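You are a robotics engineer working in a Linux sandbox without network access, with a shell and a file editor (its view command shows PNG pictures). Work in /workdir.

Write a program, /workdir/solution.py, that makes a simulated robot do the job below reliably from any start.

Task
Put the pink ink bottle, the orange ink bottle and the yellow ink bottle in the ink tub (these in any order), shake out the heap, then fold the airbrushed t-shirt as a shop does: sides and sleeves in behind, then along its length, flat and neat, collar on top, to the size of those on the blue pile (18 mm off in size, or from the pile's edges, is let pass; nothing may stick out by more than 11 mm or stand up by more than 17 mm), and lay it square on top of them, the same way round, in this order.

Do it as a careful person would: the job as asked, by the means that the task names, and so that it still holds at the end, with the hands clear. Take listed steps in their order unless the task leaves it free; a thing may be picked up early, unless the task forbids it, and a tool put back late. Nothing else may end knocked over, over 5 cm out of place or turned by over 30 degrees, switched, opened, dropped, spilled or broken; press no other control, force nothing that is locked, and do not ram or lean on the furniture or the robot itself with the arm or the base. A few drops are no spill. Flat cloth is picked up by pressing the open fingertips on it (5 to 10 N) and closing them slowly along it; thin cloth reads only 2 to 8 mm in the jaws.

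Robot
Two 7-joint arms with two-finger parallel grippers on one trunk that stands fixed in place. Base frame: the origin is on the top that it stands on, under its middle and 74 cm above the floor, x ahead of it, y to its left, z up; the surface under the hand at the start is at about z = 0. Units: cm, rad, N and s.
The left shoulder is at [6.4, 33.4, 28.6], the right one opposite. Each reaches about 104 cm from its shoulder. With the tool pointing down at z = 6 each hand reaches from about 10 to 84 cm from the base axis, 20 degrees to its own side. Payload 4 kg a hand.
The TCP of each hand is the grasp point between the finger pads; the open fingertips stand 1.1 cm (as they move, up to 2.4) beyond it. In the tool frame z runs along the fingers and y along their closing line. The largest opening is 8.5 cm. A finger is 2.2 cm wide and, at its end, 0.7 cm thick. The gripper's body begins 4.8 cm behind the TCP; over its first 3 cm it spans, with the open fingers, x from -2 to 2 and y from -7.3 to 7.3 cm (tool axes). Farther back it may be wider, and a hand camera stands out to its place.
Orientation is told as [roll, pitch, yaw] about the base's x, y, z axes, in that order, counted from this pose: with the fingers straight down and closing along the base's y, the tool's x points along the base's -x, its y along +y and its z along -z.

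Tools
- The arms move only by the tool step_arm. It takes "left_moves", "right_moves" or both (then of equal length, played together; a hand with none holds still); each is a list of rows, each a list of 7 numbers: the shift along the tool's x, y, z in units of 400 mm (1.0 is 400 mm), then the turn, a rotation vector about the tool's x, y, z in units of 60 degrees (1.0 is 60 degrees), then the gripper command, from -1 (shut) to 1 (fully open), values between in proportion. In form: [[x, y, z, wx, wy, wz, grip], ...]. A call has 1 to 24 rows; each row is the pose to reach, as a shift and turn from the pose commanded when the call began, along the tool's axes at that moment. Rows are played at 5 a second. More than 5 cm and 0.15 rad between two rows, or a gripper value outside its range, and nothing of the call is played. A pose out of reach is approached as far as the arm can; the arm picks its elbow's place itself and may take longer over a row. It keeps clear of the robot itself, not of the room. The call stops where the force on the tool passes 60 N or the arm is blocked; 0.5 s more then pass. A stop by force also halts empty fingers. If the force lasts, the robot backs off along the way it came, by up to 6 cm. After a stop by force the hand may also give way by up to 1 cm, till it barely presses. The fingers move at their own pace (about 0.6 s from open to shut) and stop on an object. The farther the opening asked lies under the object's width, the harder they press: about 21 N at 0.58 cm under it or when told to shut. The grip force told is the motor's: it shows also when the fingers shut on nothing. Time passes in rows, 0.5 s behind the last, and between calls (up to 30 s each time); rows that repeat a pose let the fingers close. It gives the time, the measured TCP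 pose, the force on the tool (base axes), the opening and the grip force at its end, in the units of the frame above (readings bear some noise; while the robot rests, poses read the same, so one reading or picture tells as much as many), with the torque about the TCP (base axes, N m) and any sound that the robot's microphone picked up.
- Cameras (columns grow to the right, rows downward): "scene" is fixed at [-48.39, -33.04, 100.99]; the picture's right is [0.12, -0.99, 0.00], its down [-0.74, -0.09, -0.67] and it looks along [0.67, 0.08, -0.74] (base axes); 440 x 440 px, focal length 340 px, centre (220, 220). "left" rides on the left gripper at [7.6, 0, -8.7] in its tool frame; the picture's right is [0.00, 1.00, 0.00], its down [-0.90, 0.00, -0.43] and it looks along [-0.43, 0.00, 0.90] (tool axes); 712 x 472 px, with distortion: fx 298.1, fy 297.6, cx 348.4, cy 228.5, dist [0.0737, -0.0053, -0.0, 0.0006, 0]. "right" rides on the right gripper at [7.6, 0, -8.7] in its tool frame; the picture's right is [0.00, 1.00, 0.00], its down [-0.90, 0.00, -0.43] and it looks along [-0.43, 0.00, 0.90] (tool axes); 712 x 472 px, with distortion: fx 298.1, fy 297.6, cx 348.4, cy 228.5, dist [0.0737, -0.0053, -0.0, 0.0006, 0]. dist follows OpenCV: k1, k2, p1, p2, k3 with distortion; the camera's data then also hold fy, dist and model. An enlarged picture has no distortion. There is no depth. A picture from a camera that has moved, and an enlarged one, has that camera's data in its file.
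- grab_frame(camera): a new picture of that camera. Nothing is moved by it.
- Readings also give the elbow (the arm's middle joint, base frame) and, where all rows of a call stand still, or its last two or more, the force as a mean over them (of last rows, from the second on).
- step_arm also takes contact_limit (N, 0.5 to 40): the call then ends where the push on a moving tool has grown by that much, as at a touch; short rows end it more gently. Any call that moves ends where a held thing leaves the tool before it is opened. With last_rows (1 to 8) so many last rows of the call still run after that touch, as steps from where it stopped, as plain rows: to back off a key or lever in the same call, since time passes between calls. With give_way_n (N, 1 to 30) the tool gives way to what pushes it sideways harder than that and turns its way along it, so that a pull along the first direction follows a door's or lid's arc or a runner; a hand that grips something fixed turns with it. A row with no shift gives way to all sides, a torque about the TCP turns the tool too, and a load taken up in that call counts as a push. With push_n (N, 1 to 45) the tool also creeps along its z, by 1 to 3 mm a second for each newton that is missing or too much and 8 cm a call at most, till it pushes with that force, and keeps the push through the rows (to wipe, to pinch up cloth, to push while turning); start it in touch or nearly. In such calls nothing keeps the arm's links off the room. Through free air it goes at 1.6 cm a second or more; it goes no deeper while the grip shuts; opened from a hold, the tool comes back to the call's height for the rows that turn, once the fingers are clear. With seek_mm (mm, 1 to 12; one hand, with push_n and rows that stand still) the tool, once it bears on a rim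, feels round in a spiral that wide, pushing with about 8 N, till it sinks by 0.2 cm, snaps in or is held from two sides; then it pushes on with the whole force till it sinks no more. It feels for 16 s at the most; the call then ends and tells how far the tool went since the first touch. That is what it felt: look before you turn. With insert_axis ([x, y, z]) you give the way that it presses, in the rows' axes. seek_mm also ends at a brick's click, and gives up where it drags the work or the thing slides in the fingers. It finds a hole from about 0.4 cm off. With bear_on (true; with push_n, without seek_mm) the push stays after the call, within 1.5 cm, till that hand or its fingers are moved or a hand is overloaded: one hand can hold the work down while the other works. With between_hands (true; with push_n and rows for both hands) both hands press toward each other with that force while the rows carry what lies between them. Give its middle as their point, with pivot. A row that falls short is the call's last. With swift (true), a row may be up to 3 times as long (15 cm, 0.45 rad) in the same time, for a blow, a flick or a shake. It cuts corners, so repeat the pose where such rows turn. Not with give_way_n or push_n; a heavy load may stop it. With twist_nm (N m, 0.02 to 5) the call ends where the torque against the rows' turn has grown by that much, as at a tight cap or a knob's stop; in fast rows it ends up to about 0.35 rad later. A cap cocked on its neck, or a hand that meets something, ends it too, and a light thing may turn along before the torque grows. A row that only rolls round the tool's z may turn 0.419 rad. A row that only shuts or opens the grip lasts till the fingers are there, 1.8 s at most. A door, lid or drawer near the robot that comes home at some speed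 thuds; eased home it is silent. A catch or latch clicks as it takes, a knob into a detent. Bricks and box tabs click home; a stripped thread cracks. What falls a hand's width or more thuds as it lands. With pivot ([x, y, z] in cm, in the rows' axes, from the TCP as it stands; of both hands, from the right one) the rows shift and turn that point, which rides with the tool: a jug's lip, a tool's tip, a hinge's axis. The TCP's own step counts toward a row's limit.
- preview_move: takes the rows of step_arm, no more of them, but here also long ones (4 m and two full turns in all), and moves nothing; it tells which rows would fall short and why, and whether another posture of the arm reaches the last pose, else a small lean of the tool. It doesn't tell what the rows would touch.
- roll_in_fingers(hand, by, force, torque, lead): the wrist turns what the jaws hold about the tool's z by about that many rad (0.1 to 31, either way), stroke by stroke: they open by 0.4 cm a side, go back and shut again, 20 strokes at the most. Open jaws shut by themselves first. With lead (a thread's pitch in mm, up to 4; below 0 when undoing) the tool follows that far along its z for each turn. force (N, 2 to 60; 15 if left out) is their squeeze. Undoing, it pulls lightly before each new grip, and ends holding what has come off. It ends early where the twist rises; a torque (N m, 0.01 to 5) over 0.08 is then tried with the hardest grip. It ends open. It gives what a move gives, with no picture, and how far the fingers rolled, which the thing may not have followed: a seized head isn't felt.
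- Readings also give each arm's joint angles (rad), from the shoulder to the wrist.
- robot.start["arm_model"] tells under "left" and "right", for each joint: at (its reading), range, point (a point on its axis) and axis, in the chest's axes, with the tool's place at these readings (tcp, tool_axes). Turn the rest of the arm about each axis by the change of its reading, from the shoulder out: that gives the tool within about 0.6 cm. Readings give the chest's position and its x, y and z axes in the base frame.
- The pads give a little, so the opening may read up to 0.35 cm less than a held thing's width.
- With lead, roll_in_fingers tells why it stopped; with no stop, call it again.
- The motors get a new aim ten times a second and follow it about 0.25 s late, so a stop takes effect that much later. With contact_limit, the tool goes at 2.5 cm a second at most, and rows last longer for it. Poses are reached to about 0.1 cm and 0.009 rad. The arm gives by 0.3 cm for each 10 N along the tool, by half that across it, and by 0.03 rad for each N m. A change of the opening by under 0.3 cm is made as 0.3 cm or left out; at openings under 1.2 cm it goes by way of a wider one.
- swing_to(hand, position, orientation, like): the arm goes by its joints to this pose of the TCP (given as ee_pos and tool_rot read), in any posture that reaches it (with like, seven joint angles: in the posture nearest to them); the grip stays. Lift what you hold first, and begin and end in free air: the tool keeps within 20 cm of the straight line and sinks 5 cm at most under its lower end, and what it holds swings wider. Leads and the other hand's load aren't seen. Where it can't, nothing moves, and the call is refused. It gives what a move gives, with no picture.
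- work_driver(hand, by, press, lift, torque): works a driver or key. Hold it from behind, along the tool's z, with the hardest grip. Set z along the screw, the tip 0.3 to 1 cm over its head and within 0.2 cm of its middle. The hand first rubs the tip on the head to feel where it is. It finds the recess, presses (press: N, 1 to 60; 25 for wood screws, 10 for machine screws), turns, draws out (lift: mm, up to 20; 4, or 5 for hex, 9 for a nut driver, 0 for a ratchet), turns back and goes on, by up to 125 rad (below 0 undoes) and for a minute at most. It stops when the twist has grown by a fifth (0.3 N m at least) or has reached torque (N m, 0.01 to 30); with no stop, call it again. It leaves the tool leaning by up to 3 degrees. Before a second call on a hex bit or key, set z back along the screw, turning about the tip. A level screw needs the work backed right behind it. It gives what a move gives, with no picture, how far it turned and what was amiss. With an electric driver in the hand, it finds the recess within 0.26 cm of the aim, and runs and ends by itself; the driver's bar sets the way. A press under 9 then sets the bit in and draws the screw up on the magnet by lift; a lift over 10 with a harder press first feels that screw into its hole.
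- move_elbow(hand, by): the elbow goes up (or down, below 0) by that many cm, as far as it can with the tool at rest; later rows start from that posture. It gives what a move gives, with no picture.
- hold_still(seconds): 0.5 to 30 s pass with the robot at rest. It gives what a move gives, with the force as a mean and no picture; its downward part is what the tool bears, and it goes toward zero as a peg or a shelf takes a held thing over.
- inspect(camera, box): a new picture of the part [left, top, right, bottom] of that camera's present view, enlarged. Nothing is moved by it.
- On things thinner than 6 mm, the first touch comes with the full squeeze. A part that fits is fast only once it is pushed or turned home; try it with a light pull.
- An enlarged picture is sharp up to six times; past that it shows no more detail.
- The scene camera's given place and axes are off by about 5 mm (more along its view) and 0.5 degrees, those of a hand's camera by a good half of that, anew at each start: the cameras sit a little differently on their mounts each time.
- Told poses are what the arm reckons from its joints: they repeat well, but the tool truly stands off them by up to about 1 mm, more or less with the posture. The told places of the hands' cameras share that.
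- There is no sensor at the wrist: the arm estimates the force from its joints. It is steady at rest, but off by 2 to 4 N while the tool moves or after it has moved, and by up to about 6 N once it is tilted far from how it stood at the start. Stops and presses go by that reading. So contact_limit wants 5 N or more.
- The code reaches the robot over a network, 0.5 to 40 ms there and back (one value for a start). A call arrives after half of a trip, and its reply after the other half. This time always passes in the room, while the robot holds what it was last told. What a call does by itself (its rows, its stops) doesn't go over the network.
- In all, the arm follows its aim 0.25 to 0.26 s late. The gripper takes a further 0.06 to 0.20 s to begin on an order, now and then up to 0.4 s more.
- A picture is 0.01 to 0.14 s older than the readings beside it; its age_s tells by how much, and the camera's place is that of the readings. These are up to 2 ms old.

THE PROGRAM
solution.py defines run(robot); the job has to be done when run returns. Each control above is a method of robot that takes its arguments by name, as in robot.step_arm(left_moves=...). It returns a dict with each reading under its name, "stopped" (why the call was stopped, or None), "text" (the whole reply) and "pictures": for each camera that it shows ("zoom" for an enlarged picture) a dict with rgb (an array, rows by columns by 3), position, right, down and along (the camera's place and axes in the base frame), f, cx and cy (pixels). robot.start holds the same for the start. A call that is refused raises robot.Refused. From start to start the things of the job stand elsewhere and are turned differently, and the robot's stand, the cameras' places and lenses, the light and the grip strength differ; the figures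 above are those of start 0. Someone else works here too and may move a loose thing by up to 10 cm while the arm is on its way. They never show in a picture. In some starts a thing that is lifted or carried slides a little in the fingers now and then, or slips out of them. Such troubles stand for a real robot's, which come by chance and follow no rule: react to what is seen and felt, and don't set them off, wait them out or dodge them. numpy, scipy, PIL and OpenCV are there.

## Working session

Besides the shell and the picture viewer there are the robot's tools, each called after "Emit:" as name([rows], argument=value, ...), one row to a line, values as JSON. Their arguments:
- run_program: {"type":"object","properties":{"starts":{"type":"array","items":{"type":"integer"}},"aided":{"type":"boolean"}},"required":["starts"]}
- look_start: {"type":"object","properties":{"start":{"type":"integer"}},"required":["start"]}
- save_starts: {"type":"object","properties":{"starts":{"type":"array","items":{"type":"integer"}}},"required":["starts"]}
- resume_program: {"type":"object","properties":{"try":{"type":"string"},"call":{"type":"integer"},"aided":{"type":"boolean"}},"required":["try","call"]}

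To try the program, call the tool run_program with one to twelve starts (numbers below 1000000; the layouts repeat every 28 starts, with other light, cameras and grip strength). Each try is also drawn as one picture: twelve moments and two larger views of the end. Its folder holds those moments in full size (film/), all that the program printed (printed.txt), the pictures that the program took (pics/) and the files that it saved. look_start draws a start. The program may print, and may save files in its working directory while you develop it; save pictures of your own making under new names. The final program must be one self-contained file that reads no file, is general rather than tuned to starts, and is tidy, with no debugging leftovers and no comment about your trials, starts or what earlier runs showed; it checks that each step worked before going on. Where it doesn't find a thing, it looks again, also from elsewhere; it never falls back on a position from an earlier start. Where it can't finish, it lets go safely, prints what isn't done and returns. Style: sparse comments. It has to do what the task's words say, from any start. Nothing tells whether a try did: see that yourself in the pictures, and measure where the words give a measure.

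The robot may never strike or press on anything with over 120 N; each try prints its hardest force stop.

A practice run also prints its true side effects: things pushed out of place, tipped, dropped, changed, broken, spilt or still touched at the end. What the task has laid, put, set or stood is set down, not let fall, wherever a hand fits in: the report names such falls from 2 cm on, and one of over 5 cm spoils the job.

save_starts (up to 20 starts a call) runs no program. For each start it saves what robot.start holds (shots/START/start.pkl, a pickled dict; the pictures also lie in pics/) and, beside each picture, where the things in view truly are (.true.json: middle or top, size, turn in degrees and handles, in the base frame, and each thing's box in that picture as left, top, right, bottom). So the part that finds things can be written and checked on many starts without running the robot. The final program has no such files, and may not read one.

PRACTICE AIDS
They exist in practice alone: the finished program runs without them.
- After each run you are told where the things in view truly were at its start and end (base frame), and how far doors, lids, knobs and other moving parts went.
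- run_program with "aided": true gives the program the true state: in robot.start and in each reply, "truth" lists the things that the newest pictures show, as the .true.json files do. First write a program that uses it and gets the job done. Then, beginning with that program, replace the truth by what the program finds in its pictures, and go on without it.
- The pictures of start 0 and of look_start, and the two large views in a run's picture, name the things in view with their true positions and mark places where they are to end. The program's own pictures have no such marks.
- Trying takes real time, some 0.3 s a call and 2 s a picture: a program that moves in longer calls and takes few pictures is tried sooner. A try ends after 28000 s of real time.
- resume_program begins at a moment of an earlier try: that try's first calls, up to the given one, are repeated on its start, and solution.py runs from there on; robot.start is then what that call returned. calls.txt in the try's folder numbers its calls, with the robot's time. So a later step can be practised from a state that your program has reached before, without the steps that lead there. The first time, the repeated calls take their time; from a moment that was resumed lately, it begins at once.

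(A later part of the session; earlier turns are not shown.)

View /tmp/a.png

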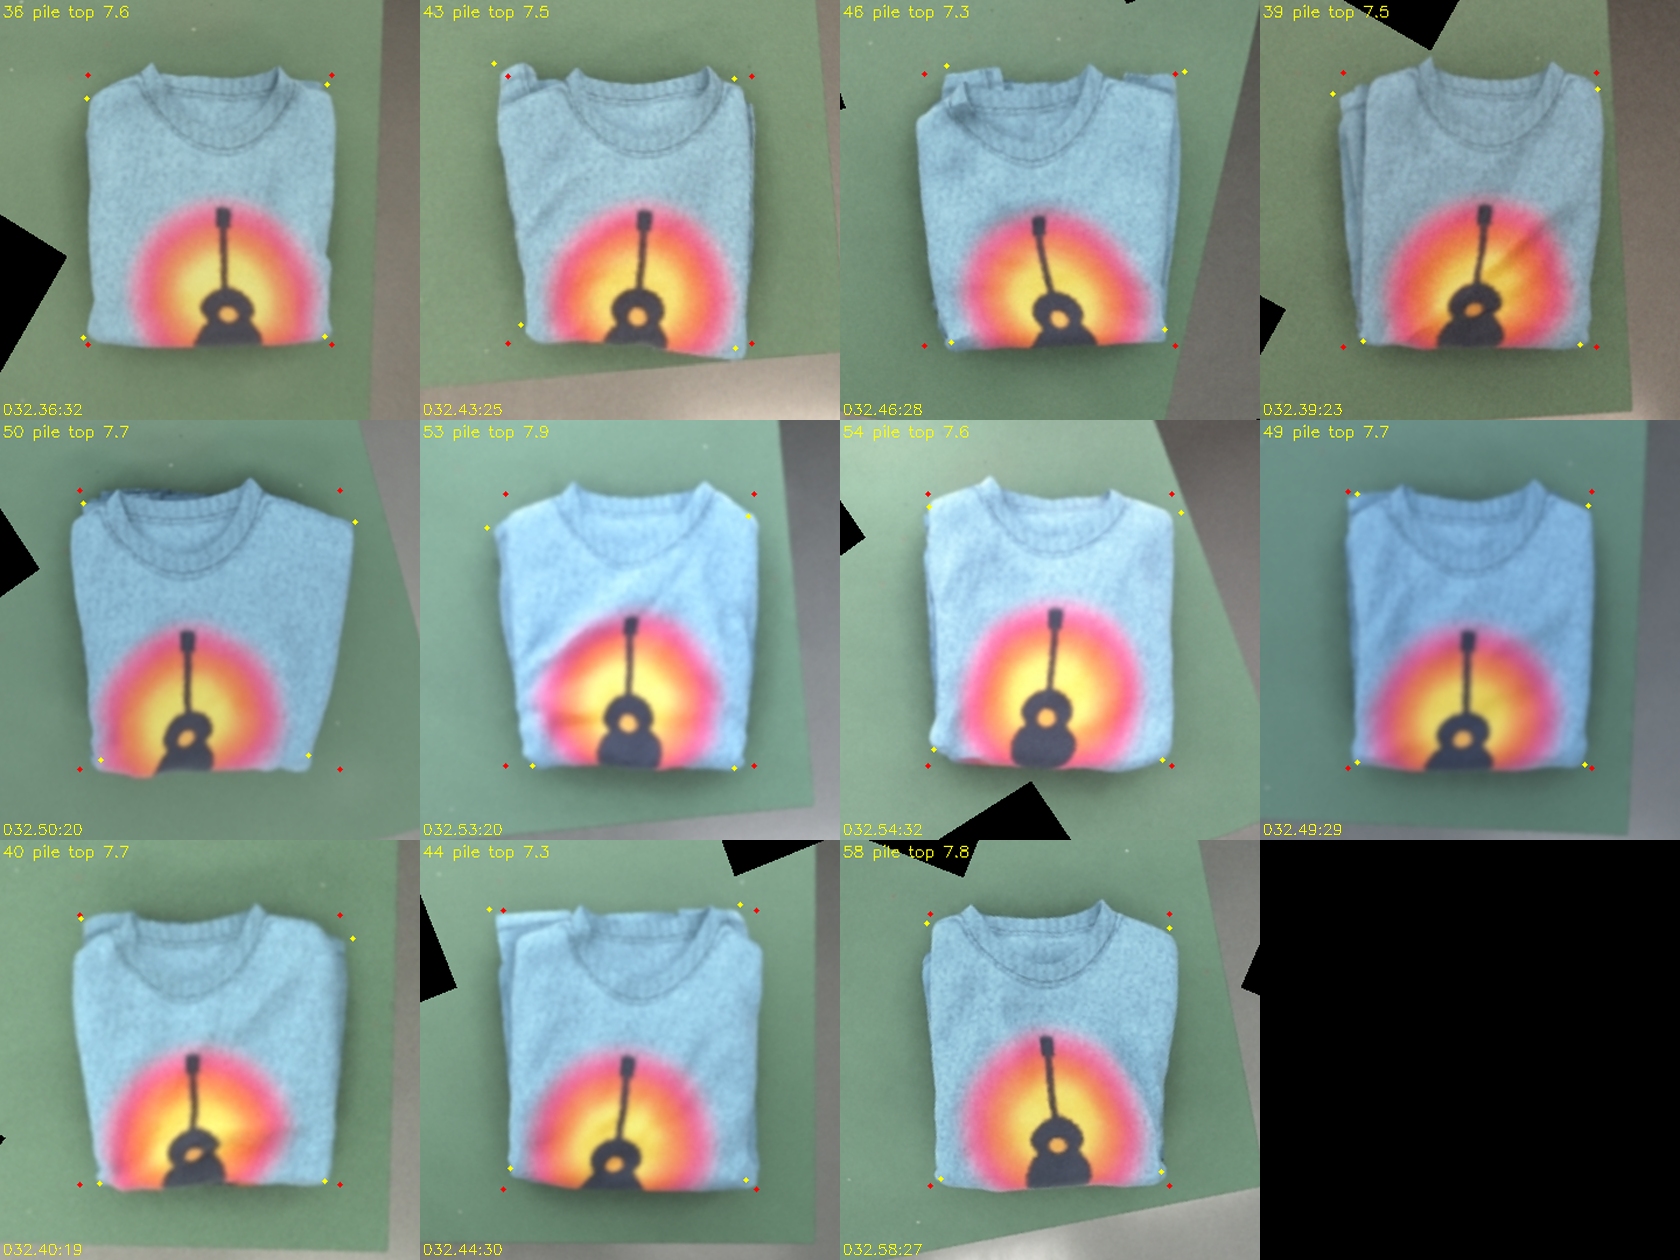

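```bash
cd /workdir; cat src/p6_plan.py
```

```text
# ---------------------------------------------------------------- planning what the hands do with cloth

class Reach:
    """Rasters of the free part of the bench, and of how easily each hand gets to a place or pinches there."""
    HEIGHTS, CLOSINGS = (3., 30., 55., 72.), 12

    def __init__(self, room):
        self.room, self.grid = room, Grid(room.bench.corners(), 18, 3.)
        self.ease, self.pinch_ease, self.fine = {}, {}, Grid(room.bench.corners(), 18, 1.)
        posts = [room.things[name].distance(self.fine.xy) for name in (*HANDS, 'mast')]
        self.space = np.minimum(room.free(self.fine.xy, ignore=('pile',)), np.min(posts, 0) - 2)
        self.kept_free = room.things['pile']
        self.headroom = np.min(posts + [room.wall_gap(self.fine.xy)], 0) - 2
        spots = to_world(room.bench.frame, product(*(np.arange(-half, half, 2.) for half in room.bench.size / 2)))
        self.spots = spots[room.free(spots, ignore=('pile',)) > 1]
        self.frames = np.concatenate([at_height(self.spots, room.bench.frame[2] + turn) for turn in np.arange(36) * np.pi / 18])
        near = room.bench.distance(self.grid.xy) < 18
        for hand in HANDS:
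            az = azimuth(hand, self.grid.xy[near])
            for z in self.HEIGHTS:
                leans = np.arange(-.3, .76, .15) if z < 10 else np.arange(0, 1.6, .25)
                options = state(self.grid.xy[near], z, az, leans[:, None, None] * heading(az), 4.)
                ease = np.minimum(room.margin(hand, options, ignore=('pile',)), 8.) - (z < 10) * 7 * np.abs(leans)[:, None]
                self.ease[hand, z] = np.full(near.shape, -30.)
                self.ease[hand, z][near] = ease.max(0)
            self.pinch_ease[hand] = self.rate_pinches(hand)

    def rate_pinches(self, hand):
        near = (self.room.bench.distance(self.grid.xy) < 4) & (self.ease[hand, 3.] > -8)
        xy, table = self.grid.xy[near], np.full((self.CLOSINGS, *near.shape), -30.)
        az, leans = azimuth(hand, xy), np.array([-.7, -.45, -.22, 0, .22, .45, .7])[:, None]
        for k in range(2 * self.CLOSINGS):
            yaw = az + wrap(k * np.pi / self.CLOSINGS + np.pi / 2 - az)
            lean = leans[..., None] * heading(yaw)
            margin = self.room.margin(hand, state(xy - 2.2 * lean, 2.5, yaw, lean, 4.5), ignore=('pile',))
            score = np.minimum(margin, 6) - 7 * np.abs(leans) - .3 * np.abs(yaw - az)
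            table[k % self.CLOSINGS][near] = np.maximum(table[k % self.CLOSINGS][near], score.max(0))
        table = np.max([table, np.roll(table, 1, 0) - 1, np.roll(table, -1, 0) - 1], 0)
        return np.concatenate([table, table[:1]])

    def free(self, xy, give=0.):
        """The room for cloth to lie here; it may overlap other things by the give, but has to keep off the tub."""
        space = np.minimum(self.fine.sample(self.space, xy, -20.), self.kept_free.distance(xy))
        return np.minimum(space + give, 2 * self.room.things['tub'].distance(xy) - 4)

    def tall(self, xy, overhang):
        """The room for cloth to hang here, which may be that far beyond the bench."""
        return np.minimum(self.fine.sample(self.headroom, xy, -20.), overhang - self.room.bench.distance(xy))

    def of(self, hand, xy, z=3.):
        level = min(self.HEIGHTS, key=lambda height: abs(height - z))
        return self.grid.sample(self.ease[hand, level], xy, -30.)

    def of_pinch(self, hand, xy, closing):
        index = [closing % np.pi * self.CLOSINGS / np.pi, *((xy - self.grid.origin) / self.grid.cell).T]
        return ndimage.map_coordinates(self.pinch_ease[hand], index, order=1, cval=-30.)

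    def of_pair(self, frames, points, closing=None, ends=None, hands=HANDS):
        """For each frame, the ease of pinching two of its points, the first with one of these hands, and of taking them on."""
        options = []
        for first in hands:
            ease = []
            for pair, direction in [(points, closing)] + ([] if ends is None else [(ends, None)]):
                spots = dict(zip((first, OTHER[first]), (to_world(frames, point) for point in pair)))
                ease.append(uncrossed(spots['left'], spots['right']) + 3)
                ease += [self.of(hand, xy) if direction is None else self.of_pinch(hand, xy, frames[:, 2] + direction)
                         for hand, xy in spots.items()]
            options.append(np.min(ease, 0))
        return np.max(options, 0)


def uncrossed(left, right):
    """Positive where the hands can stand at these two points without the arms crossing."""
    left, right = np.asarray(left)[..., :2], np.asarray(right)[..., :2]
    gaps = []
    for hand, own, foreign in (('left', left, right), ('right', right, left)):
        arm = own - SHOULDER[hand][:2]
        t = np.clip(((foreign - SHOULDER[hand][:2]) * arm).sum(-1) / (1e-6 + (arm ** 2).sum(-1)), 0, 1)
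        side = (unit(perp(arm)) * (foreign - own)).sum(-1) * (1 if hand == 'right' else -1)
        gaps.append(norm(SHOULDER[hand][:2] + t[..., None] * arm - foreign) * np.where((side < 0) & (t < 1), -1, 1))
    return np.minimum(*gaps) - 12


def pinches(room, hand, xy, closing, slack, opening, step, ignore):
    """For each way round, the best states that put both fingertips on the point, closing about along a direction.

    The finger that lies ahead in that direction stands higher by the step."""
    found = []
    for flip in (0., np.pi):
        turn, lean = product(np.linspace(-slack, slack, 5), np.arange(-.75, .76, .075)).T
        az = azimuth(hand, xy)
        yaw = az + wrap(closing + np.pi / 2 + flip - az) + turn
        leans = lean[:, None] * heading(yaw) + step / opening * heading(closing + turn)
        tip = tip_length(opening)
        options = state(xy - tip * np.sinc(lean / np.pi)[:, None] * leans,
                        step / 2 * (1 + 1.4 / opening) + tip * np.cos(norm(leans)) + .9 * np.abs(np.sin(lean)), yaw, leans, opening)
        margin = np.minimum(room.margin(hand, options, ignore=ignore), room.margin(hand, changed(options, (0, 0, 9))))
        score = np.minimum(margin, 6) + 3 * np.minimum(margin - 1, 0) - 7 * np.abs(lean) - 2.5 * np.abs(turn) - .5 * np.abs(yaw - az)
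        best = [i for i in np.argsort(-score)[:45] if margin[i] > 0]
        if best:
            found.append((score[best], options[best]))
    return found


def grips(room, points, closings, slack, opening, hands=HANDS, step=0., ignore=()):
    """Ways to pinch one point or two, the first with one of these hands: (score, {hand: state}), in the points' order."""
    def ways(hand, i):
        return pinches(room, hand, points[i], closings[i], slack, opening, step, ignore)

    if len(points) == 1:
        return [(scores[0], {hand: states[0]}) for hand in hands for scores, states in ways(hand, 0)]
    found = []
    for first in hands:
        if uncrossed(*(points if first == 'left' else points[::-1])) > -6:
            for (one, a), (two, b) in itertools.product(ways(first, 0), ways(OTHER[first], 1)):
                gap = arm_gap(posture(first, a)[1][:, None], posture(OTHER[first], b)[1])
                score = .5 * np.minimum(one[:, None], two) + .25 * (one[:, None] + two) + np.minimum(gap - 3, 0) - 99 * (gap < 0)
                i, j = np.unravel_index(score.argmax(), score.shape)
                if gap[i, j] > 0:
                    found.append((score[i, j], {first: a[i], OTHER[first]: b[j]}))
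    return found


def with_leans(room, keys, fixed, wishes=None, shun=(0., 0.)):
    """The hands' keys with leans that keep them clear of the room and of each other."""
    hands = sorted(keys, key=lambda hand: -norm(keys[hand][-1][:2] - SHOULDER[hand][:2]))
    other = None
    for hand in (hands + hands[:1])[:2 * len(hands) - 1]:
        keys[hand] = fit_leans(room, hand, keys[hand], fixed, other, wish=wishes[hand] if wishes else 0., shun=shun)[0]
        other = posture(hand, keys[hand])[1]
    return keys


def middle(states):
    return np.mean([tips_of(s) for s in states.values()], 0)


def spread_to(states, span):
    """Two hands' states, moved along the line between them to that distance."""
    centre = middle(states)
    return {hand: changed(s, centre + span / 2 * unit(s[:2] - centre) - s[:2]) for hand, s in states.items()}


def drawing(drop, run):
    """The way (rows x, z) of a hold that draws its cloth down flat behind it, and ends at x = 0."""
    back = np.minimum(run, [run, .74 * drop + 2, .44 * drop + 2, .14 * drop + 2, 1.5, 0.])
    return np.column_stack([-back, [drop + 1.5, .8 * drop + 1, .5 * drop + 1, .15 * drop + 2, 3.4, 3.]])


def turn_between(starts, ends):
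    """How far two hands turn about each other from their starts to their ends, without crossing."""
    return (wrap(angle(ends['left'] - ends['right']) - np.pi / 2)
            - wrap(angle(starts['left'][:2] - starts['right'][:2]) - np.pi / 2))


class Lay:
    """Lifting held cloth, carrying it and letting it down along a way (rows x, z) in a frame.

    drop is how far the cloth hangs down, turn how far the hold is turned while carried (None: as suits the arm).
    The fingers end tilted backward by the tilt, and go on by the stroke after letting go."""

    def __init__(self, starts, frame, turn, drop, way, tilt=0., stroke=0.):
        self.starts, self.frame, self.turn, self.drop, self.way = starts, frame, turn, drop, way
        self.tilt, self.stroke = tilt, stroke
        self.carry, self.rows, self.score = None, None, -np.inf

    def carry_keys(self, room, bulge):
        """The keys up to where the cloth hangs ready, and the hanging cloth's gap from the robot and the bench's edge."""
        here, ready = middle(self.starts), to_world(self.frame, [self.way[0, 0], 0.])
        halfway = (here + ready) / 2
        via = halfway + bulge * unit(halfway - np.mean([SHOULDER[hand][:2] for hand in self.starts], 0))
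        t = np.array([0, 0, 0, .1, .32, .55, .78, 1])[:, None]
        path, keys = (1 - t) ** 2 * here + 2 * t * (1 - t) * via + t * t * ready, {}
        for hand, start in self.starts.items():
            keys[hand] = k = np.repeat(changed(start, opening=0.)[None], len(t), 0)
            if self.turn is None:
                k[:, :2] += path - here
                k[:, 3] = azimuth(hand, path) + (1 - .7 * t[:, 0]) * (start[3] - azimuth(hand, start))
            else:
                k[:, :2] += to_world(at_height(path, t[:, 0] * self.turn), tips_of(start) - here) - tips_of(start)
                k[:, 3] += t[:, 0] * self.turn
        ends = [k[2:, :2] for k in keys.values()]
        sheet = np.linspace(ends[0], ends[-1], 7)
        sheet = np.linspace(sheet[:, :-1], sheet[:, 1:], 3)
        below = [thing.height for thing in room.things.values() if thing.height < 12 and thing.distance(sheet).min() < 12]
        height = min(max(self.drop + 2.5 + 1.3 * max(below, default=0.), self.way[0, 1] + 1), 76.)
        for k in keys.values():
            k[1:, 2] = np.maximum(k[0, 2], [min(k[0, 2], 8) + 6, .5 * height, .92 * height] + [height] * 4)
        tall = min(room.things[name].distance(sheet).min() for name in (*HANDS, 'mast'))
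        return keys, min(tall - 6, room.wall_gap(sheet).min() - 4, 3 - room.bench.distance(sheet).max(), 0) - .4 * len(below)

    def descent_keys(self, room, ready):
        """The keys down to where the hands let go, and one more for the end of the stroke."""
        way = np.vstack([self.way, self.way[-1] + [self.stroke + 1, .3]])
        path, keys = to_world(self.frame, way * [1, 0]), {}
        for hand, s in ready.items():
            keys[hand] = k = np.repeat(s[None], len(path) + 1, 0)
            k[1:, :3] = at_height(path + s[:2] - middle(ready), way[:, 1])
            if self.turn is None:
                k[:, 3] += azimuth(hand, k) - azimuth(hand, s)
        tilt = -self.tilt * np.minimum(np.linspace(0, 1.15, len(path) + 1), 1)[:, None] * heading(self.frame[2])
        return with_leans(room, keys, (0,), {hand: tilt + self.pitch(hand, k) for hand, k in keys.items()})

    def pitch(self, hand, keys):
        """The leans that keep a folded edge level in the jaws: those about the closing line that it was taken with."""
        start = self.starts.get(hand)
        return 0. if start is None or not self.tilt else start[4:6] @ heading(start[3]) * heading(keys[..., 3])

    def rate_descent(self, rig, keys):
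        margin = rig.margin(subdivide(keys), alone=len(keys) == 1).min()
        askew = max(norm(k[-2, 4:6] + self.tilt * heading(self.frame[2]) - self.pitch(hand, k[-2])) for hand, k in keys.items())
        return 1.5 * min(margin - 2, 0) - 3 * askew if margin > -.3 else -np.inf

    def work_out(self, rig, span=None):
        """Finds the best way, and scores it: 0 if nothing is tight."""
        room, best = rig.room, -np.inf
        for bulge in (0, 16, 32, -16):
            keys, clear = self.carry_keys(room, bulge)
            if clear < -9 or clear - .01 * abs(bulge) < best:
                continue
            keys = with_leans(room, keys, (0, 1), {hand: self.pitch(hand, k) for hand, k in keys.items()})
            margin = rig.margin(subdivide(keys), alone=len(keys) == 1).min()
            score = clear - .01 * abs(bulge) + 1.5 * min(margin - 2, 0)
            if margin > -.3 and score > best:
                self.carry, best = keys, score
        if self.carry is not None:
            ready = {hand: k[-1] for hand, k in self.carry.items()}
            keys = self.descent_keys(room, spread_to(ready, span) if span else ready)
            best += self.rate_descent(rig, keys)
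            self.rows = subdivide({hand: np.vstack([self.carry[hand], keys[hand]]) for hand in keys})
        return best


def places(reach, footprint, frames=None):
    """The frames where a footprint (rows x, y, give) fits on the bench, and how well."""
    frames = reach.frames if frames is None else frames
    space = np.full(len(frames), 4.)
    for x, y, give in footprint[np.argsort(-norm(footprint[:, :2]))]:
        space = np.minimum(space, reach.free(to_world(frames, [x, y]), give))
        frames, space = frames[space > -2.5], space[space > -2.5]
    return frames, space + 2 * np.minimum(space - 1, 0)


def distinct(frames, score, count, apart=5.):
    """The indices of the best frames that are not alike."""
    score, found = score.copy(), []
    while len(found) < count and len(score) and score.max() > -40:
        found.append(score.argmax())
        best = frames[found[-1]]
        score[(norm(frames[:, :2] - best[:2]) < apart) & (np.abs(wrap(frames[:, 2] - best[2])) < apart / 25)] = -np.inf
    return found


def lay_places(reach, orders, drop, footprint, later, span, side, stroke, neat):
    """Yields the hands, the run, the frames, the hands' ends and the scores of the lays that the rasters allow.

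    The footprint is given in the lay's frame with the first of the hands at +y; side -1 is its mirror image.
    later(frames, side) tells how easy the next step is from there. A short run crumples the cloth's far end."""
    for run, cost in ((drop + 3, 0.), (.76 * drop, 14. if neat else 3.5)):
        tracks = product(np.arange(-.6 * drop, stroke + 1, 5.), [-span / 2 - 1, span / 2 + 1], [30.])
        frames, base = places(reach, np.maximum(np.vstack([footprint * [1, side, 1], tracks]), [-run, -99, 0]))
        if not len(frames):
            continue
        ease, back = later(frames, side), heading(frames[:, 2])
        base = base - cost + np.minimum(ease, 5) - 5 + np.minimum(ease - 1, 0)
        for hands in orders:
            ends = {hand: to_world(frames, [0, sign * side * span / 2]) for hand, sign in zip(hands, (1, -1))}
            ease = [reach.of(hand, xy - share * run * back, z) for hand, xy in ends.items()
                    for share, z in ((0, 3), (.55, .5 * drop), (1, drop + 6))]
            ease += [*reach.tall(np.linspace(ends[hands[0]], ends[hands[-1]], 9) - run * back, 11. if span else -2.)]
            if len(hands) == 2:
                ease += [uncrossed(ends['left'] - s * back, ends['right'] - s * back) for s in (0, run)]
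            ease = np.min(ease, 0)
            yield hands, run, frames, ends, base + np.minimum(ease, 5) + 2 * np.minimum(ease - 2, 0)


def plan_lay(rig, reach, holds, drop, footprint, later, span=0., sides=(1,), stroke=0., neat=False):
    """Chooses a hold, a place for the cloth and the way there."""
    options, orders = [], sorted({tuple(starts) for _, starts in holds})
    if not holds:
        raise Failed('the shirt is out of reach')
    for side in sides:
        for hands, run, frames, ends, base in lay_places(reach, orders, drop, footprint, later, span, side, stroke, neat):
            for hold_score, starts in (hold for hold in holds if tuple(hold[1]) == hands):
                score = base + hold_score - .025 * norm(frames[:, :2] - run * heading(frames[:, 2]) - middle(starts))
                if span:
                    turn = turn_between(starts, ends)
                    roll = np.max([np.abs(starts[hand][3] + turn - azimuth(hand, ends[hand])) for hand in hands], 0)
                    score -= .7 * np.abs(turn) + 25 * np.maximum(roll - 2.4, 0)
                options += [(score[i], Lay(starts, frames[i], turn[i] if span else None, drop, drawing(drop, run), stroke=stroke))
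                            for i in distinct(frames, score, 6)]
    best = None
    for score, lay in sorted(options, key=lambda option: -option[0])[:24]:
        if score < (best.score + 1 if best else -40):
            break
        lay.score = score + lay.work_out(rig, span)
        if lay.score > (best.score if best else -40):
            best = lay
    if best is None:
        raise Failed('no place to lay the shirt')
    return best


def riding(s, frames):
    """The states of a hand that keeps its place on a thing which moves through these frames."""
    turns = frames[:, 2] - frames[0, 2]
    keys = np.repeat(s[..., None, :], len(frames), -2)
    keys[..., :2] = to_world(frames, to_local(frames[0], keys))
    keys[..., 3] += turns
    keys[..., 4:6] = to_world(at_height(0 * frames[:, :2], turns), keys[..., 4:6])
    return keys


def plan_slide(room, frames, spots, z, ignore=()):
    """The score and the keys of hands that press on these spots of a thing and take it through the frames."""
    def ways(hand, spot):
        xy = to_world(frames[0], spot)
        yaw, lean = product(azimuth(hand, xy) + np.arange(-2.4, 2.5, .3), np.arange(-.6, .61, .15)).T
        leans, tip = lean[:, None] * heading(yaw), tip_length(8.)
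        keys = riding(state(xy - tip * leans, z + tip * np.cos(lean) + .9 * np.abs(np.sin(lean)), yaw, leans, 8.), frames)
        margin = room.margin(hand, keys, ignore=ignore).min(1)
        score = np.minimum(margin, 5) - 99 * (margin < 0) - 6 * np.abs(lean) - .3 * np.abs(keys[..., 3] - azimuth(hand, keys)).max(1)
        return [(score[i], keys[i]) for i in np.argsort(-score)[:6]]

    options = []
    for hands in (HANDS, HANDS[::-1]):
        for choice in itertools.product(*map(ways, hands, spots)):
            keys = {hand: k for hand, (_, k) in zip(hands, choice)}
            gap = arm_gap(*(posture(hand, k)[1] for hand, k in keys.items())).min() if len(keys) == 2 else 9.
            options.append((min(score for score, _ in choice) + min(gap - 3, 0) - 99 * (gap < 0), keys))
    return max(options, key=lambda option: option[0])


class Routes:
    """The ways on which hands that press on some spots of a flat thing can slide it to a goal: (frame, score)."""
    LINK = 3.8

    def __init__(self, reach, frames, fit, spots, goals):
        self.room, self.spots = reach.room, spots
        ease = np.concatenate([reach.of_pair(frames, spots, hands=[hand]) if len(spots) == 2 else reach.of(hand, frames)
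                               for hand in HANDS])
        fit, layers = np.tile(fit, 2), np.repeat([0, 1], len(frames))
        usable = (ease > 0) & (fit > -3.5)
        self.frames, self.layers = np.tile(frames, (2, 1))[usable], layers[usable]
        toll = (1 + np.maximum(3 - fit, 0) + .7 * np.maximum(5 - ease, 0))[usable]
        points, count = self.embedded(self.frames, self.layers), len(self.frames)
        self.tree = spatial.cKDTree(points)
        i, j = self.tree.query_pairs(self.LINK, output_type='ndarray').T
        links = [(i, j, .006 * norm(points[i] - points[j]) * (toll[i] + toll[j]) + .8 * (self.layers[i] != self.layers[j]))]
        for (goal, score), layer in itertools.product(goals, (0, 1)):
            distance, node = self.tree.query(self.embedded(goal, layer))
            if distance < 1:
                links.append(([count], [node], [max(6 - score, .01)]))
        i, j, weight = map(np.concatenate, zip(*links))
        graph = sparse.csr_matrix((weight, (i, j)), (count + 1, count + 1))
        self.cost, self.following = dijkstra(graph, False, count, True)

    def embedded(self, frames, layers):
        return np.concatenate([at_height(frames, layers * (self.LINK - .05)), 14 * heading(frames[..., 2])], -1)

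    def entry(self, frames, count=1):
        """For each frame, the score of the best route from there, and its first node."""
        distance, nodes = np.concatenate([self.tree.query(self.embedded(frames, layer), np.arange(count) + 1, distance_upper_bound=14)
                                          for layer in (0, 1)], -1)
        nodes = nodes.astype(int)
        score = np.maximum(5 - self.cost[nodes] - .25 * distance, -30.)
        return score.max(-1), np.take_along_axis(nodes, score.argmax(-1)[..., None], -1)[..., 0]

    def leg(self, frame):
        """The keys of the next slide from a frame."""
        score, node = self.entry(frame, 200)
        if score <= -30:
            raise Failed('the shirt cannot be slid anywhere')
        nodes = [node]
        while self.following[nodes[-1]] < len(self.frames) and self.layers[self.following[nodes[-1]]] == self.layers[node]:
            nodes.append(self.following[nodes[-1]])
        way = np.vstack([frame, self.frames[nodes]])
        way[:, 2] = np.unwrap(way[:, 2])
        for _ in range(8):
            way[1:-1] = (way[:-2] + 2 * way[1:-1] + way[2:]) / 4
        options = []
        for share in (1., .75, .5, .3):
            part = way[:max(2, round(share * len(way)))]
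            part = part[np.unique(np.linspace(0, len(part) - 1, 10).round().astype(int))]
            score, keys = plan_slide(self.room, part, self.spots, 1.2)
            options.append((score + 8 * share, keys))
        score, keys = max(options, key=lambda option: option[0])
        if score < -20:
            raise Failed('the shirt cannot be slid on')
        return keys
```

```bash
cd /workdir; sed -n 305,340p src/p8_fold.py; for k in 36 54 49 44 58 46 39 43 50 53 40; do echo "== $k"; grep -E " onto | pile brought" runs/032_start$k/log.txt | cut -c1-330; done; grep -A40 " onto " runs/032_start50/log.txt | cut -c1-250 | head -40; head -5 runs/032_start50/calls.txt
```

```text
            views.append(self.rig.look(points, self.rig.undazzled(), views))
        return views

    def see_pile(self, height=PILE_HEIGHT):
        for _ in range(4):
            old, views = self.room.things['pile'], self.view_pile()
            pile, match = find_pile(views, old.xy, height)
            note('pile', self, pile, match, views)
            if match > .4:
                self.room.things['pile'] = pile
                if norm(pile.xy - old.xy) < 4:
                    return pile
            else:
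                self.rig.survey(views, .55)
                found = Room(self.room.bench, self.room.walls)
                find_things(found, views)
                self.room.things['pile'] = found.things.get('pile', old)
        raise GiveUp('the pile is not in sight')

    def stacking_lay(self, starts, pile, turn):
        """The lay that draws a packet, hanging from its fold, over the pile from the collar's end."""
        drop = LENGTH / 2 - 2.5
        way = np.array([[-drop - 4, drop + 3], [-drop - 4, drop + .5], [-.85 * drop - 3, .85 * drop], [-.6 * drop - 2, .6 * drop],
                        [-.3 * drop - 1, .3 * drop + 2], [-2, 4.4], [0, 3.8]]) + [0, pile.height - .2]
        frame = shifted(pile.frame, [3.9 - pile.size[0] / 2, 0], np.pi)
        return Lay(starts, frame, turn, drop + 1, way, .3, STROKE)

    def rate_work_place(self, goal, score):
        pile, options = self.room.things['pile'], []
        if norm(goal.xy - pile.xy) > 0:
            score += .5 * min(self.plan_pile_slide(pile, goal.frame)[0] - 3, 0) + .5 * self.plan_pushes(goal, pile.frame, [1.5])[0]
        lay = self.stacking_lay({}, goal, 0.)
        self.room.things['pile'] = goal
        for hands in (HANDS, HANDS[::-1]):
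            ready = {}
            for hand, side in zip(hands, (1, -1)):
== 36
## R=5653 call 346 checkpoint pile brought [ 48.22 -40.35   0.03] [28.35 40.76  2.76] [ 17.76 -70.21   0.02] ('right', 'left')
## R=5654 call 346 onto 2.2027490489957398 [ 40.8  -40.56   3.17] 0.4433534344049668 22.75 {'right': array([34.92, 30.49,  2.8 ,  1.19, -0.07,  0.35,  5.2 ]), 'left': array([40.6 , 43.35,  2.77,  1.19, -0.26, -0.14,  5.2 ])}
== 54
## R=5617 call 350 checkpoint pile brought [39.13 46.1   3.14] [ 35.74 -30.71   4.55] [30.14 80.12  2.86] ('left', 'right')
## R=5618 call 350 onto -0.6444239694284546 [46.73 46.09  6.28] 1.7105693623217157 22.75 {'left': array([ 44.36, -21.45,   2.8 ,   0.04,  -0.29,  -0.2 ,   5.2 ]), 'right': array([ 30.47, -19.48,   2.8 ,  -0.36,   0.21,  -0.29,   5.2 ])}
== 49
## R=5897 call 379 checkpoint pile brought [39.19 39.33  3.26] [ 27.7  -23.54   4.71] [35.05 81.53  3.23] ('left', 'right')
## R=5898 call 379 onto 0.23086015208264898 [46.8  40.27  6.41] 1.6878224125506767 22.75 {'left': array([ 34.89, -12.83,   2.8 ,  -0.11,  -0.32,  -0.16,   5.2 ]), 'right': array([ 20.88, -12.92,   2.77,  -0.21,   0.18,  -0.23,   5.2 ])}
== 44
## R=5636 call 349 checkpoint pile brought [ 35.54 -41.23   6.15] [27.73 34.21  2.86] [ 12.69 -69.16   0.03] ('right', 'left')
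## R=5638 call 349 onto 2.0958124877232365 [ 27.92 -40.21   9.29] 0.10201154016795488 22.75 {'right': array([36.51, 24.82,  2.69, -1.65, -0.19,  0.09,  5.2 ]), 'left': array([39.64, 37.84,  2.74,  1.29, -0.23, -0.09,  5.2 ])}
== 58
## R=4672 call 314 checkpoint pile brought [61.74 36.71  2.22] [41.17 16.97 -0.48] [61.72 36.46  2.22] ('left', 'right')
## R=4673 call 314 onto 2.081611514083518 [66.29 30.7   5.36] -0.3886722965576834 22.75 {'left': array([35.64, 27.74,  2.77,  0.99,  0.04, -0.29,  5.2 ]), 'right': array([28.46, 15.6 ,  2.8 ,  1.09,  0.31,  0.18,  5.2 ])}
== 46
## R=4106 call 268 checkpoint pile brought [ 41.48 -46.66   0.2 ] [41.93 20.6   2.68] [ 18.96 -70.18   0.21] ('right', 'left')
## R=4107 call 268 onto 1.0565148982554025 [ 34.19 -48.15   3.34] 0.6955918931916831 22.75 {'right': array([47.95,  9.79,  2.77, -2.13, -0.04,  0.29,  5.2 ]), 'left': array([54.6 , 22.14,  2.77, -1.83, -0.24, -0.17,  5.2 ])}
== 39
## R=3449 call 250 checkpoint pile brought [37.13 42.92  3.03] [ 37.82 -18.84   6.7 ] [34.89 82.52  3.17] ('left', 'right')
## R=3450 call 250 onto -0.7209122810515103 [44.61 42.05  6.17] -0.5888444986472416 22.75 {'left': array([ 24.98, -17.11,   2.74,  -1.15,   0.24,  -0.06,   5.2 ]), 'right': array([ 31.41, -29.69,   2.81,  -0.95,  -0.06,   0.42,   5.2 ])}
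## R=3637 call 266 onto -0.572345303013762 [44.61 42.05  6.17] -0.6010489428012433 22.75 {'left': array([ 25.2 , -16.97,   2.74,  -1.14,   0.24,  -0.06,   5.2 ]), 'right': array([ 31.79, -29.46,   2.81,  -0.94,  -0.07,   0.42,   5.2 ])}
== 43
## R=4557 call 285 checkpoint pile brought [39.98 36.44  3.14] [ 40.2  -37.2   -0.41] [40.41 79.09  3.14] ('left', 'right')
## R=4558 call 285 onto -0.7950640110906455 [47.59 36.44  6.28] 0.3472784174137362 22.75 {'left': array([ 32.15, -26.6 ,   2.62,  -1.98,   0.18,  -0.08,   5.2 ]), 'right': array([ 27.22, -40.19,   2.7 ,  -1.78,   0.35,   0.69,   5.2 ])}
== 50
## R=2804 call 208 checkpoint pile brought [36.51 61.38  2.98] [ 41.45 -38.48  -0.19] [29.31 79.67  2.86] ('left', 'right')
## R=2806 call 208 onto -1.905098995556056 [44.65 60.09  6.13] -0.08543074721627386 22.75 {'left': array([ 31.42, -29.85,   2.62,   1.18,   0.18,  -0.07,   5.2 ]), 'right': array([ 30.42, -43.79,   2.81,  -1.56,   0.19,   0.38,   5.2 ])}
== 53
## R=3040 call 214 checkpoint pile brought [39.48 33.95  3.11] [ 39.88 -38.26  -0.37] [36.72 82.66  3.09] ('left', 'right')
## R=3041 call 214 onto -0.4999320937704659 [47.12 33.74  6.26] 0.312195348387446 22.75 {'left': array([ 32.65, -28.51,   2.62,   1.2 ,   0.18,  -0.07,   5.2 ]), 'right': array([ 27.87, -42.01,   2.74,  -1.74,   0.3 ,   0.63,   5.2 ])}
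== 40
## R=2866 call 207 checkpoint pile brought [39.28 37.68  3.23] [ 41.1  -38.45  -0.14] [36.25 81.02  3.22] ('left', 'right')
## R=2869 call 207 onto 0.020710605178518637 [46.76 38.31  6.37] 0.11328375797709667 22.75 {'left': array([ 30.57, -30.13,   2.69,   1.23,   0.16,  -0.14,   5.2 ]), 'right': array([ 30.17, -44.25,   2.81,  -1.51,   0.17,   0.39,   5.2 ])}
## R=2806 call 208 onto -1.905098995556056 [44.65 60.09  6.13] -0.08543074721627386 22.75 {'left': array([ 31.42, -29.85,   2.62,   1.18,   0.18,  -0.07,   5.2 ]), 'right': array([ 30.42, -43.79,   2.81,  -1.56,   0.19,   0.38,   5.2 ])}
[209 t=542.1 R=2809] step 3  |l [33.54, 39.96, 44.07] F[-1.1, -0.2, -0.2] w8.04 e[-6, 27, 68] 
[210 t=543.8 R=2811] swin  {'hand': 'left'} |l [33.55, 39.98, 44.08] F[0.0, -1.3, -1.3] w8.04 e[-7, 32, 69] 
[211 t=548.5 R=2815] step 17  |l [31.69, -29.82, 11.64] F[0.0, -1.8, -2.4] w5.24 e[26, 3, 50] 
[212 t=551.8 R=2818] swin  {'hand': 'left'} |l [31.57, -29.76, 11.52] F[-0.9, -0.7, -2.2] w5.24 e[17, 0, 53] 
[213 t=555.4 R=2821] step 14  |r [31.58, -46.32, 19.65] F[0.4, -2.1, 1.3] w6.31 e[13, -35, 70] 
[214 t=558.2 R=2823] swin  {'hand': 'right'} |r [31.53, -46.36, 19.66] F[0.3, -1.2, 0.6] w6.31 e[9, -38, 70] 
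[215 t=560.0 R=2825] step 6  |r [30.42, -43.77, 11.78] F[-1.4, -1.1, 1.4] w5.24 e[16, -44, 68] 
[216 t=560.0 R=2826] grab  {'camera': 'left'} 
[217 t=561.4 R=2831] step 3  |l [31.43, -29.94, 3.89] F[0.0, -0.9, 0.5] w5.24 e[17, -2, 50] |r [30.42, -43.76, 4.01] F[1.3, -0.4, 1.3] w5.24 e[20, -52, 63] 
[218 t=564.1 R=2874] step 11  |l [33.55, -31.24, 3.07] F[-3.0, -0.8, 10.5] w0.92 e[19, -2, 48] |r [32.69, -43.83, 3.01] F[-8.3, -0.9, 24.3] w0.92 e[22, -53, 62] 
[219 t=564.8 R=2888] step 1  |l [33.71, -30.91, 3.84] F[1.1, -2.6, 1.0] w0.84 e[19, -2, 48] |r [32.88, -43.85, 3.96] F[0.4, -0.4, 1.7] w0.76 e[21, -52, 63] 
[220 t=569.7 R=2961] step 20  |l [25.99, 21.52, 38.41] F[-0.1, -4.4, -0.7] w0.84 e[0, 39, 70] |r [24.06, 7.4, 38.63] F[0.0, 0.9, 0.8] w0.71 e[-4, -26, 69] 
[221 t=574.9 R=3025] swin  {'hand': 'right'} |r [24.19, 7.41, 38.62] F[1.0, -0.9, 1.5] w0.71 e[6, -34, 71] 
[222 t=577.8 R=3065] step 8  |l [22.1, 52.4, 38.34] F[-0.1, -2.5, -0.3] w0.84 e[-13, 47, 64] |r [20.95, 38.34, 38.65] F[0.1, 0.6, 0.7] w0.71 e[18, -14, 64] 
[223 t=582.1 R=3135] swin  {'hand': 'left'} |l [22.04, 52.37, 38.59] F[0.3, -4.3, -0.5] w0.84 e[-3, 24, 69] 
[224 t=584.4 R=3178] swin  {'hand': 'right'} |r [20.76, 38.35, 38.54] F[0.2, 0.4, 0.5] w0.71 e[14, -13, 64] 
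[225 t=585.9 R=3210] step 4  |l [19.74, 69.17, 38.65] F[-0.2, -4.3, 2.1] w0.84 e[-1, 26, 69] |r [18.3, 55.76, 38.6] F[0.4, 0.8, -0.2] w0.71 e[14, -1, 54] 
[226 t=589.6 R=3273] step 14  |l [46.03, 65.99, 7.92] F[-2.2, -3.2, 1.8] w0.84 e[32, 47, 58] |r [43.24, 51.64, 8.01] F[0.5, -0.1, 2.1] w0.71 e[40, -8, 27] 
[227 t=592.5 R=3312] step 9  |l [50.76, 64.76, 16.81] F[-0.8, -3.2, 0.5] w8.48 e[32, 45, 60] |r [48.58, 51.13, 16.65] F[0.4, -0.8, 2.3] w8.53 e[38, -7, 36] 
## R=3312 call 227 checkpoint laid
[228 t=599.3 R=3321] step 24  |r [45.8, -16.28, 25.88] F[0.1, 0.0, 0.4] w8.53 e[14, -47, 68] 
[229 t=600.2 R=3323] step 2  |r [45.58, -16.24, 25.92] F[-0.9, -1.2, 1.0] w8.53 e[12, -47, 68] 
[230 t=604.3 R=3327] swin  {'hand': 'right'} |r [45.63, -16.28, 25.97] F[-0.1, -1.6, 0.0] w8.53 e[11, -34, 70] 
[231 t=606.9 R=3330] step 9  |l [34.04, 52.25, 50.02] F[1.1, -0.8, -0.3] w8.53 e[-2, 31, 70] 
[232 t=606.9 R=3331] grab  {'camera': 'left'} 
## PILE 232 [37.27 61.92  2.98] [24.67 21.89] 0.76 []
## PLACED top 7.7 size None corners [-11.84  -8.37   8.87 -12.42   9.97  10.85 -12.08   8.81] own [ 11.     5.14   8.68 -10.63   5.26  -0.75   3.79  -2.91  10.5    1.92] [4.3, 3.1, 5.3, 6.9, 4.7]
## R=3332 call 232 top [-0.67 -0.66] -0.0031778036846326074 [0.4  1.03] 1.2788879133426363
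## R=3332 call 232 checkpoint squared
[233 t=608.7 R=3334] step 1  |l [34.08, 52.26, 50.0] F[1.2, -0.9, -0.1] w8.48 e[-2, 31, 70] 
[234 t=608.7 R=3336] grab  {'camera': 'left'} 
## PILE 234 [37.27 61.93  2.98] [24.61 21.97] 0.77 []
## PLACED top 7.7 size None corners [-11.86  -8.36   8.85 -12.43   9.98  10.84 -12.08   8.83] own [ 10.99   5.13   8.66 -10.64   5.25  -0.75   3.78  -2.91  10.5    1.91] [4.3, 3.1, 5.3, 6.9, 4.7]
## R=3336 call 234 push [ 4.08 14.32] left [32.87 46.5   1.43  1.29  0.04  0.15  8.5 ]
[235 t=611.8 R=3340] step 9  |l [32.86, 46.48, 10.44] F[1.0, -3.1, 0.6] w8.53 e[18, 37, 69] 
[236 t=617.0 R=3395] step 19  |l [37.98, 64.4, 1.39] F[1.2, -2.9, 1.2] w8.53 e[25, 53, 60] 
[237 t=619.0 R=3399] step 4  |l [37.26, 62.12, 11.34] F[-1.0, -1.8, 0.1] w8.48 e[18, 48, 66] 
[238 t=621.6 R=3403] step 9  |l [34.14, 76.75, 38.01] F[0.5, -1.1, -1.9] w8.48 e[1, 58, 62] 
[239 t=621.6 R=3404] grab  {'camera': 'left'} 
1 5.0 s step_arm
2 5.0 s grab_frame
3 5.1 s grab_frame
4 9.6 s step_arm
5 9.6 s grab_frame
```

```bash
cd /workdir; cat dev/t_pipe.py; cat dev/fake.py; cat dev/xlog.py; cat dev/ed.py
```

```text
import sys; sys.path.insert(0,'/workdir/dev')
from rep import *
def outline_of(poly,frame,printed=True):
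    o=resampled(to_world(frame,poly),.5); return dict(outline=o,printed=to_world(frame,PRINT_AT+product(np.arange(-6,6,.3),np.arange(-6,6,.3))) if printed else np.zeros((0,2)))
FULL=np.vstack([HALF_SHIRT,HALF_SHIRT[-2:0:-1]*[1,-1]])
def put(f,poly,frame,printed=False):
    f.shirt=shirt_of(outline_of(poly,frame,printed)); f.shirt.z=.5; f.match=Match(f.shirt,frame)
def rect(b): return np.array([[1,1],[-1,1],[-1,-1],[1,-1]])*b.size/2
for s in map(int,sys.argv[1:]):
    t0=time.time(); rig,f=folder(None,s); T=lambda fr:f'({rig.tab(fr)[0]:.0f},{rig.tab(fr)[1]:.0f},{np.degrees(angle(rig.tab(to_world(fr,[1,0]))-rig.tab(fr))):.0f})'
    print(f'== {s} init {time.time()-t0:.0f}s L',rig.tab(SHOULDER['left']),'R',rig.tab(SHOULDER['right']),'work',T(f.work.frame),f.hand_order,{k[0][0]+str(k[1]):float(round(v,1)) for k,v in f.prospects.items()},f'{f.rate_work_place(f.work,0)[0]:.1f}',flush=True)
    # open shirts: where a side lay would put them, both ways round
    for side in (1,-1):
        held=np.array([HEM_CORNER+[1.4,-1.4],SHOULDER_SEAM+[-2,-.6]]); F=lay_frame(*held); fp=footprint_of(F,4.)
        frames,base=places(f.reach,fp*[1,side,1]); e=f.reach.of_pair(frames,to_local(F,fold_line(-1))*[1,side],side*(np.pi/2-F[2]),to_local(F,held)*[1,side],hands=['left' if side>0 else 'right'])
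        i=(np.minimum(e,5)+base).argmax(); S=shifted(frames[i],to_local(F,[0,0])*[1,side],-side*F[2]); put(f,FULL,S,True); t0=time.time(); out=f' open {T(S)}'
        try:
            sc,lay=f.plan_first_fold(-side,-99); m=side
            F=lay_frame(*fold_line(1)); S=shifted(lay.frame,to_local(F,[0,-1.5])*[1,m],-m*F[2]); out+=f' fold1 {lay.score:.1f} {T(S)} run {-lay.way[0,0]:.0f}'
            half=FULL.copy(); half[:,1]=np.minimum(half[:,1]*m,10.8)*m; half=np.array([p for p,q in zip(half,FULL) if q[1]*m<18]); put(f,half,S)
            sd,cr,flat=f.creased_side(); p=best_of(f.plan_side_fold,[(sd,cr)]); out+=f' side {p and round(p[0],1)}'
            strip=Block(shifted(cr,[24.2,-sd*f.width/2]),[48.5,21.3],3); f.slide=lambda k,*a:f.rig.aim.update({h:x[-1] for h,x in k.items()})
            def sf(fr,l):
                global out; b=Block(fr,[48.5,21.3] if l>35 else [23.6,22],3); put(f,rect(b),fr); out+=f'>{T(fr)}'; return b
            f.see_folded=sf; out+=' strip'; strip,_=f.bring(sf(strip.frame,48),f.strip_routes,f.plan_length_fold); out+=f' len {f.plan_length_fold(strip)[0]:.1f} packet'
            pk,_=f.bring(sf(shifted(strip.frame,[12.3,0]),24),f.packet_routes,f.plan_onto_pile); sc,lay=f.plan_onto_pile(pk); out+=f' onto {sc:.1f} turn {lay.turn:.1f}'
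        except Failed as e: out+=f' FAILED {e}'
        print(out,f'{time.time()-t0:.0f}s',flush=True)
"""kinematic stand-in for catching Python errors"""
import pickle, json, sys, os, numpy as np, time
from scipy.spatial.transform import Rotation
class Refused(Exception): pass
class Fake:
    Refused = Refused
    def __init__(s, k):
        s.start = pickle.load(open(f'/workdir/shots/{k}/start.pkl', 'rb'))
        T = {}
        for c in ('scene', 'left', 'right'):
            for x in json.load(open(f'/workdir/shots/{k}/pics/000_{c}.true.json'))['things']: T[x['name']] = x
        s.start['truth'] = list(T.values())
        s.r = {a: b for a, b in s.start.items() if a != 'pictures'}; s.r['stopped'] = None
    def axes(s, h): return Rotation.from_euler('xyz', s.r[h + '_tool_rot']).as_matrix() * [-1, 1, -1]
    def step_arm(s, **a):
        for h in ('left', 'right'):
            if h + '_moves' in a:
                m = np.array(a[h + '_moves']); assert 1 <= len(m) <= 24
                k = 3 if a.get('swift') else 1
                R = Rotation.from_rotvec(np.vstack([[0, 0, 0], m[:, 3:6] * np.pi / 3]))
                d = np.linalg.norm(np.diff(np.vstack([[0, 0, 0], m[:, :3] * 40]), axis=0), axis=1).max(); t = (R[:-1].inv() * R[1:]).magnitude().max()
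                if d > 5 * k or t > .15 * k: raise Refused(f'row too long {d} {t}')
                A = s.axes(h)
                s.r[h + '_ee_pos'] = (np.array(s.r[h + '_ee_pos']) + A @ m[-1, :3] * 40).round(2).tolist()
                s.r[h + '_tool_rot'] = Rotation.from_matrix(A @ R[-1].as_matrix() * [-1, 1, -1]).as_euler('xyz').tolist()
                s.r[h + '_width'] = max(round((m[-1, 6] + 1) * 4.25, 2), .4); n = len(m)
        s.r['t'] += .2 * n + .5
        return dict(s.r)
    def swing_to(s, hand, position, orientation, like=None):
        s.r[hand+"_ee_pos"]=position; s.r[hand+"_tool_rot"]=orientation; return dict(s.r)
    def hold_still(s, seconds): s.r['t'] += seconds; return dict(s.r)
    def grab_frame(s, camera): return dict(s.r, pictures={camera: s.start['pictures'][camera]})
    def inspect(s, camera, box): return dict(s.r, pictures={'zoom': s.start['pictures'][camera]})
if __name__ == '__main__':
    k = int(sys.argv[1]); d = f'/tmp/fake_start{k}'; os.makedirs(d, exist_ok=True); os.chdir(d)
    if os.path.exists('log.txt'): os.remove('log.txt')
    g = {}; exec(compile(open('/workdir/solution.py').read(), 'solution.py', 'exec'), g); g['run'](Fake(k))

import time, json, pickle, traceback, sys
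T0 = time.time()
LOGF = None
def say(*a):
    global LOGF
    if LOGF is None: LOGF = open('log.txt', 'a')
    np.set_printoptions(precision=2, suppress=True, linewidth=200)
    __import__("builtins").print(*a, file=LOGF, flush=True)
_call = Rig.call
NCALL = [0]
def _logged(self, tool, **a):
    r = _call(self, tool, **a); NCALL[0] += 1; l = self.reading
    n = max([len(v) for k, v in a.items() if k.endswith('_moves')] + [0])
    o = {k: v for k, v in a.items() if not k.endswith('_moves') and k not in ('like', 'orientation', 'position')}
    hs = [h for h in HANDS if h + '_moves' in a or a.get('hand') == h]
    say(f"[{NCALL[0]} t={l['t']:.1f} R={time.time()-T0:.0f}] {tool[:4]} {n or ''} {o or ''}", *[f"|{h[0]} {l[h+'_ee_pos']} F{l[h+'_force']} w{l[h+'_width']} e{np.round(l[h+'_elbow']).astype(int).tolist()}" for h in hs], ('STOP ' + r['stopped'][:110]) if r.get('stopped') else '')
    tx = r.get('text', '')
    if any(w in tx for w in ('short', 'sound', 'thud', 'reach')): say('   TEXT', ' | '.join(x for x in tx.split('\n') if any(w in x for w in ('short', 'sound', 'thud', 'reach')))[:300])
    return r
Rig.call = _logged
def truth(rig, name):
    return [t for t in rig.reading.get('truth', []) if t['name'] == name]
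def dump(name, obj):
    pickle.dump(obj, open(name + '.pkl', 'wb'))
def sub(path, a, b, n=1):
    path='/workdir/'+path; s=open(path).read(); assert s.count(a)>=1, (path,a); s=s.replace(a,b) if n==0 else s.replace(a,b,n); open(path,'w').write(s)
def between(path, a, b, new):
    path='/workdir/'+path; s=open(path).read(); i=s.index(a); j=s.index(b,i) if b else len(s); open(path,'w').write(s[:i]+new+s[j:])
P1,P2,P3,P4,P5,P6,P7,P8=('src/'+f for f in ('p1_geom.py','p2_vision.py','p3_rig.py','p4_things.py','p5_shirt.py','p6_plan.py','p7_cloth.py','p8_fold.py'))
```

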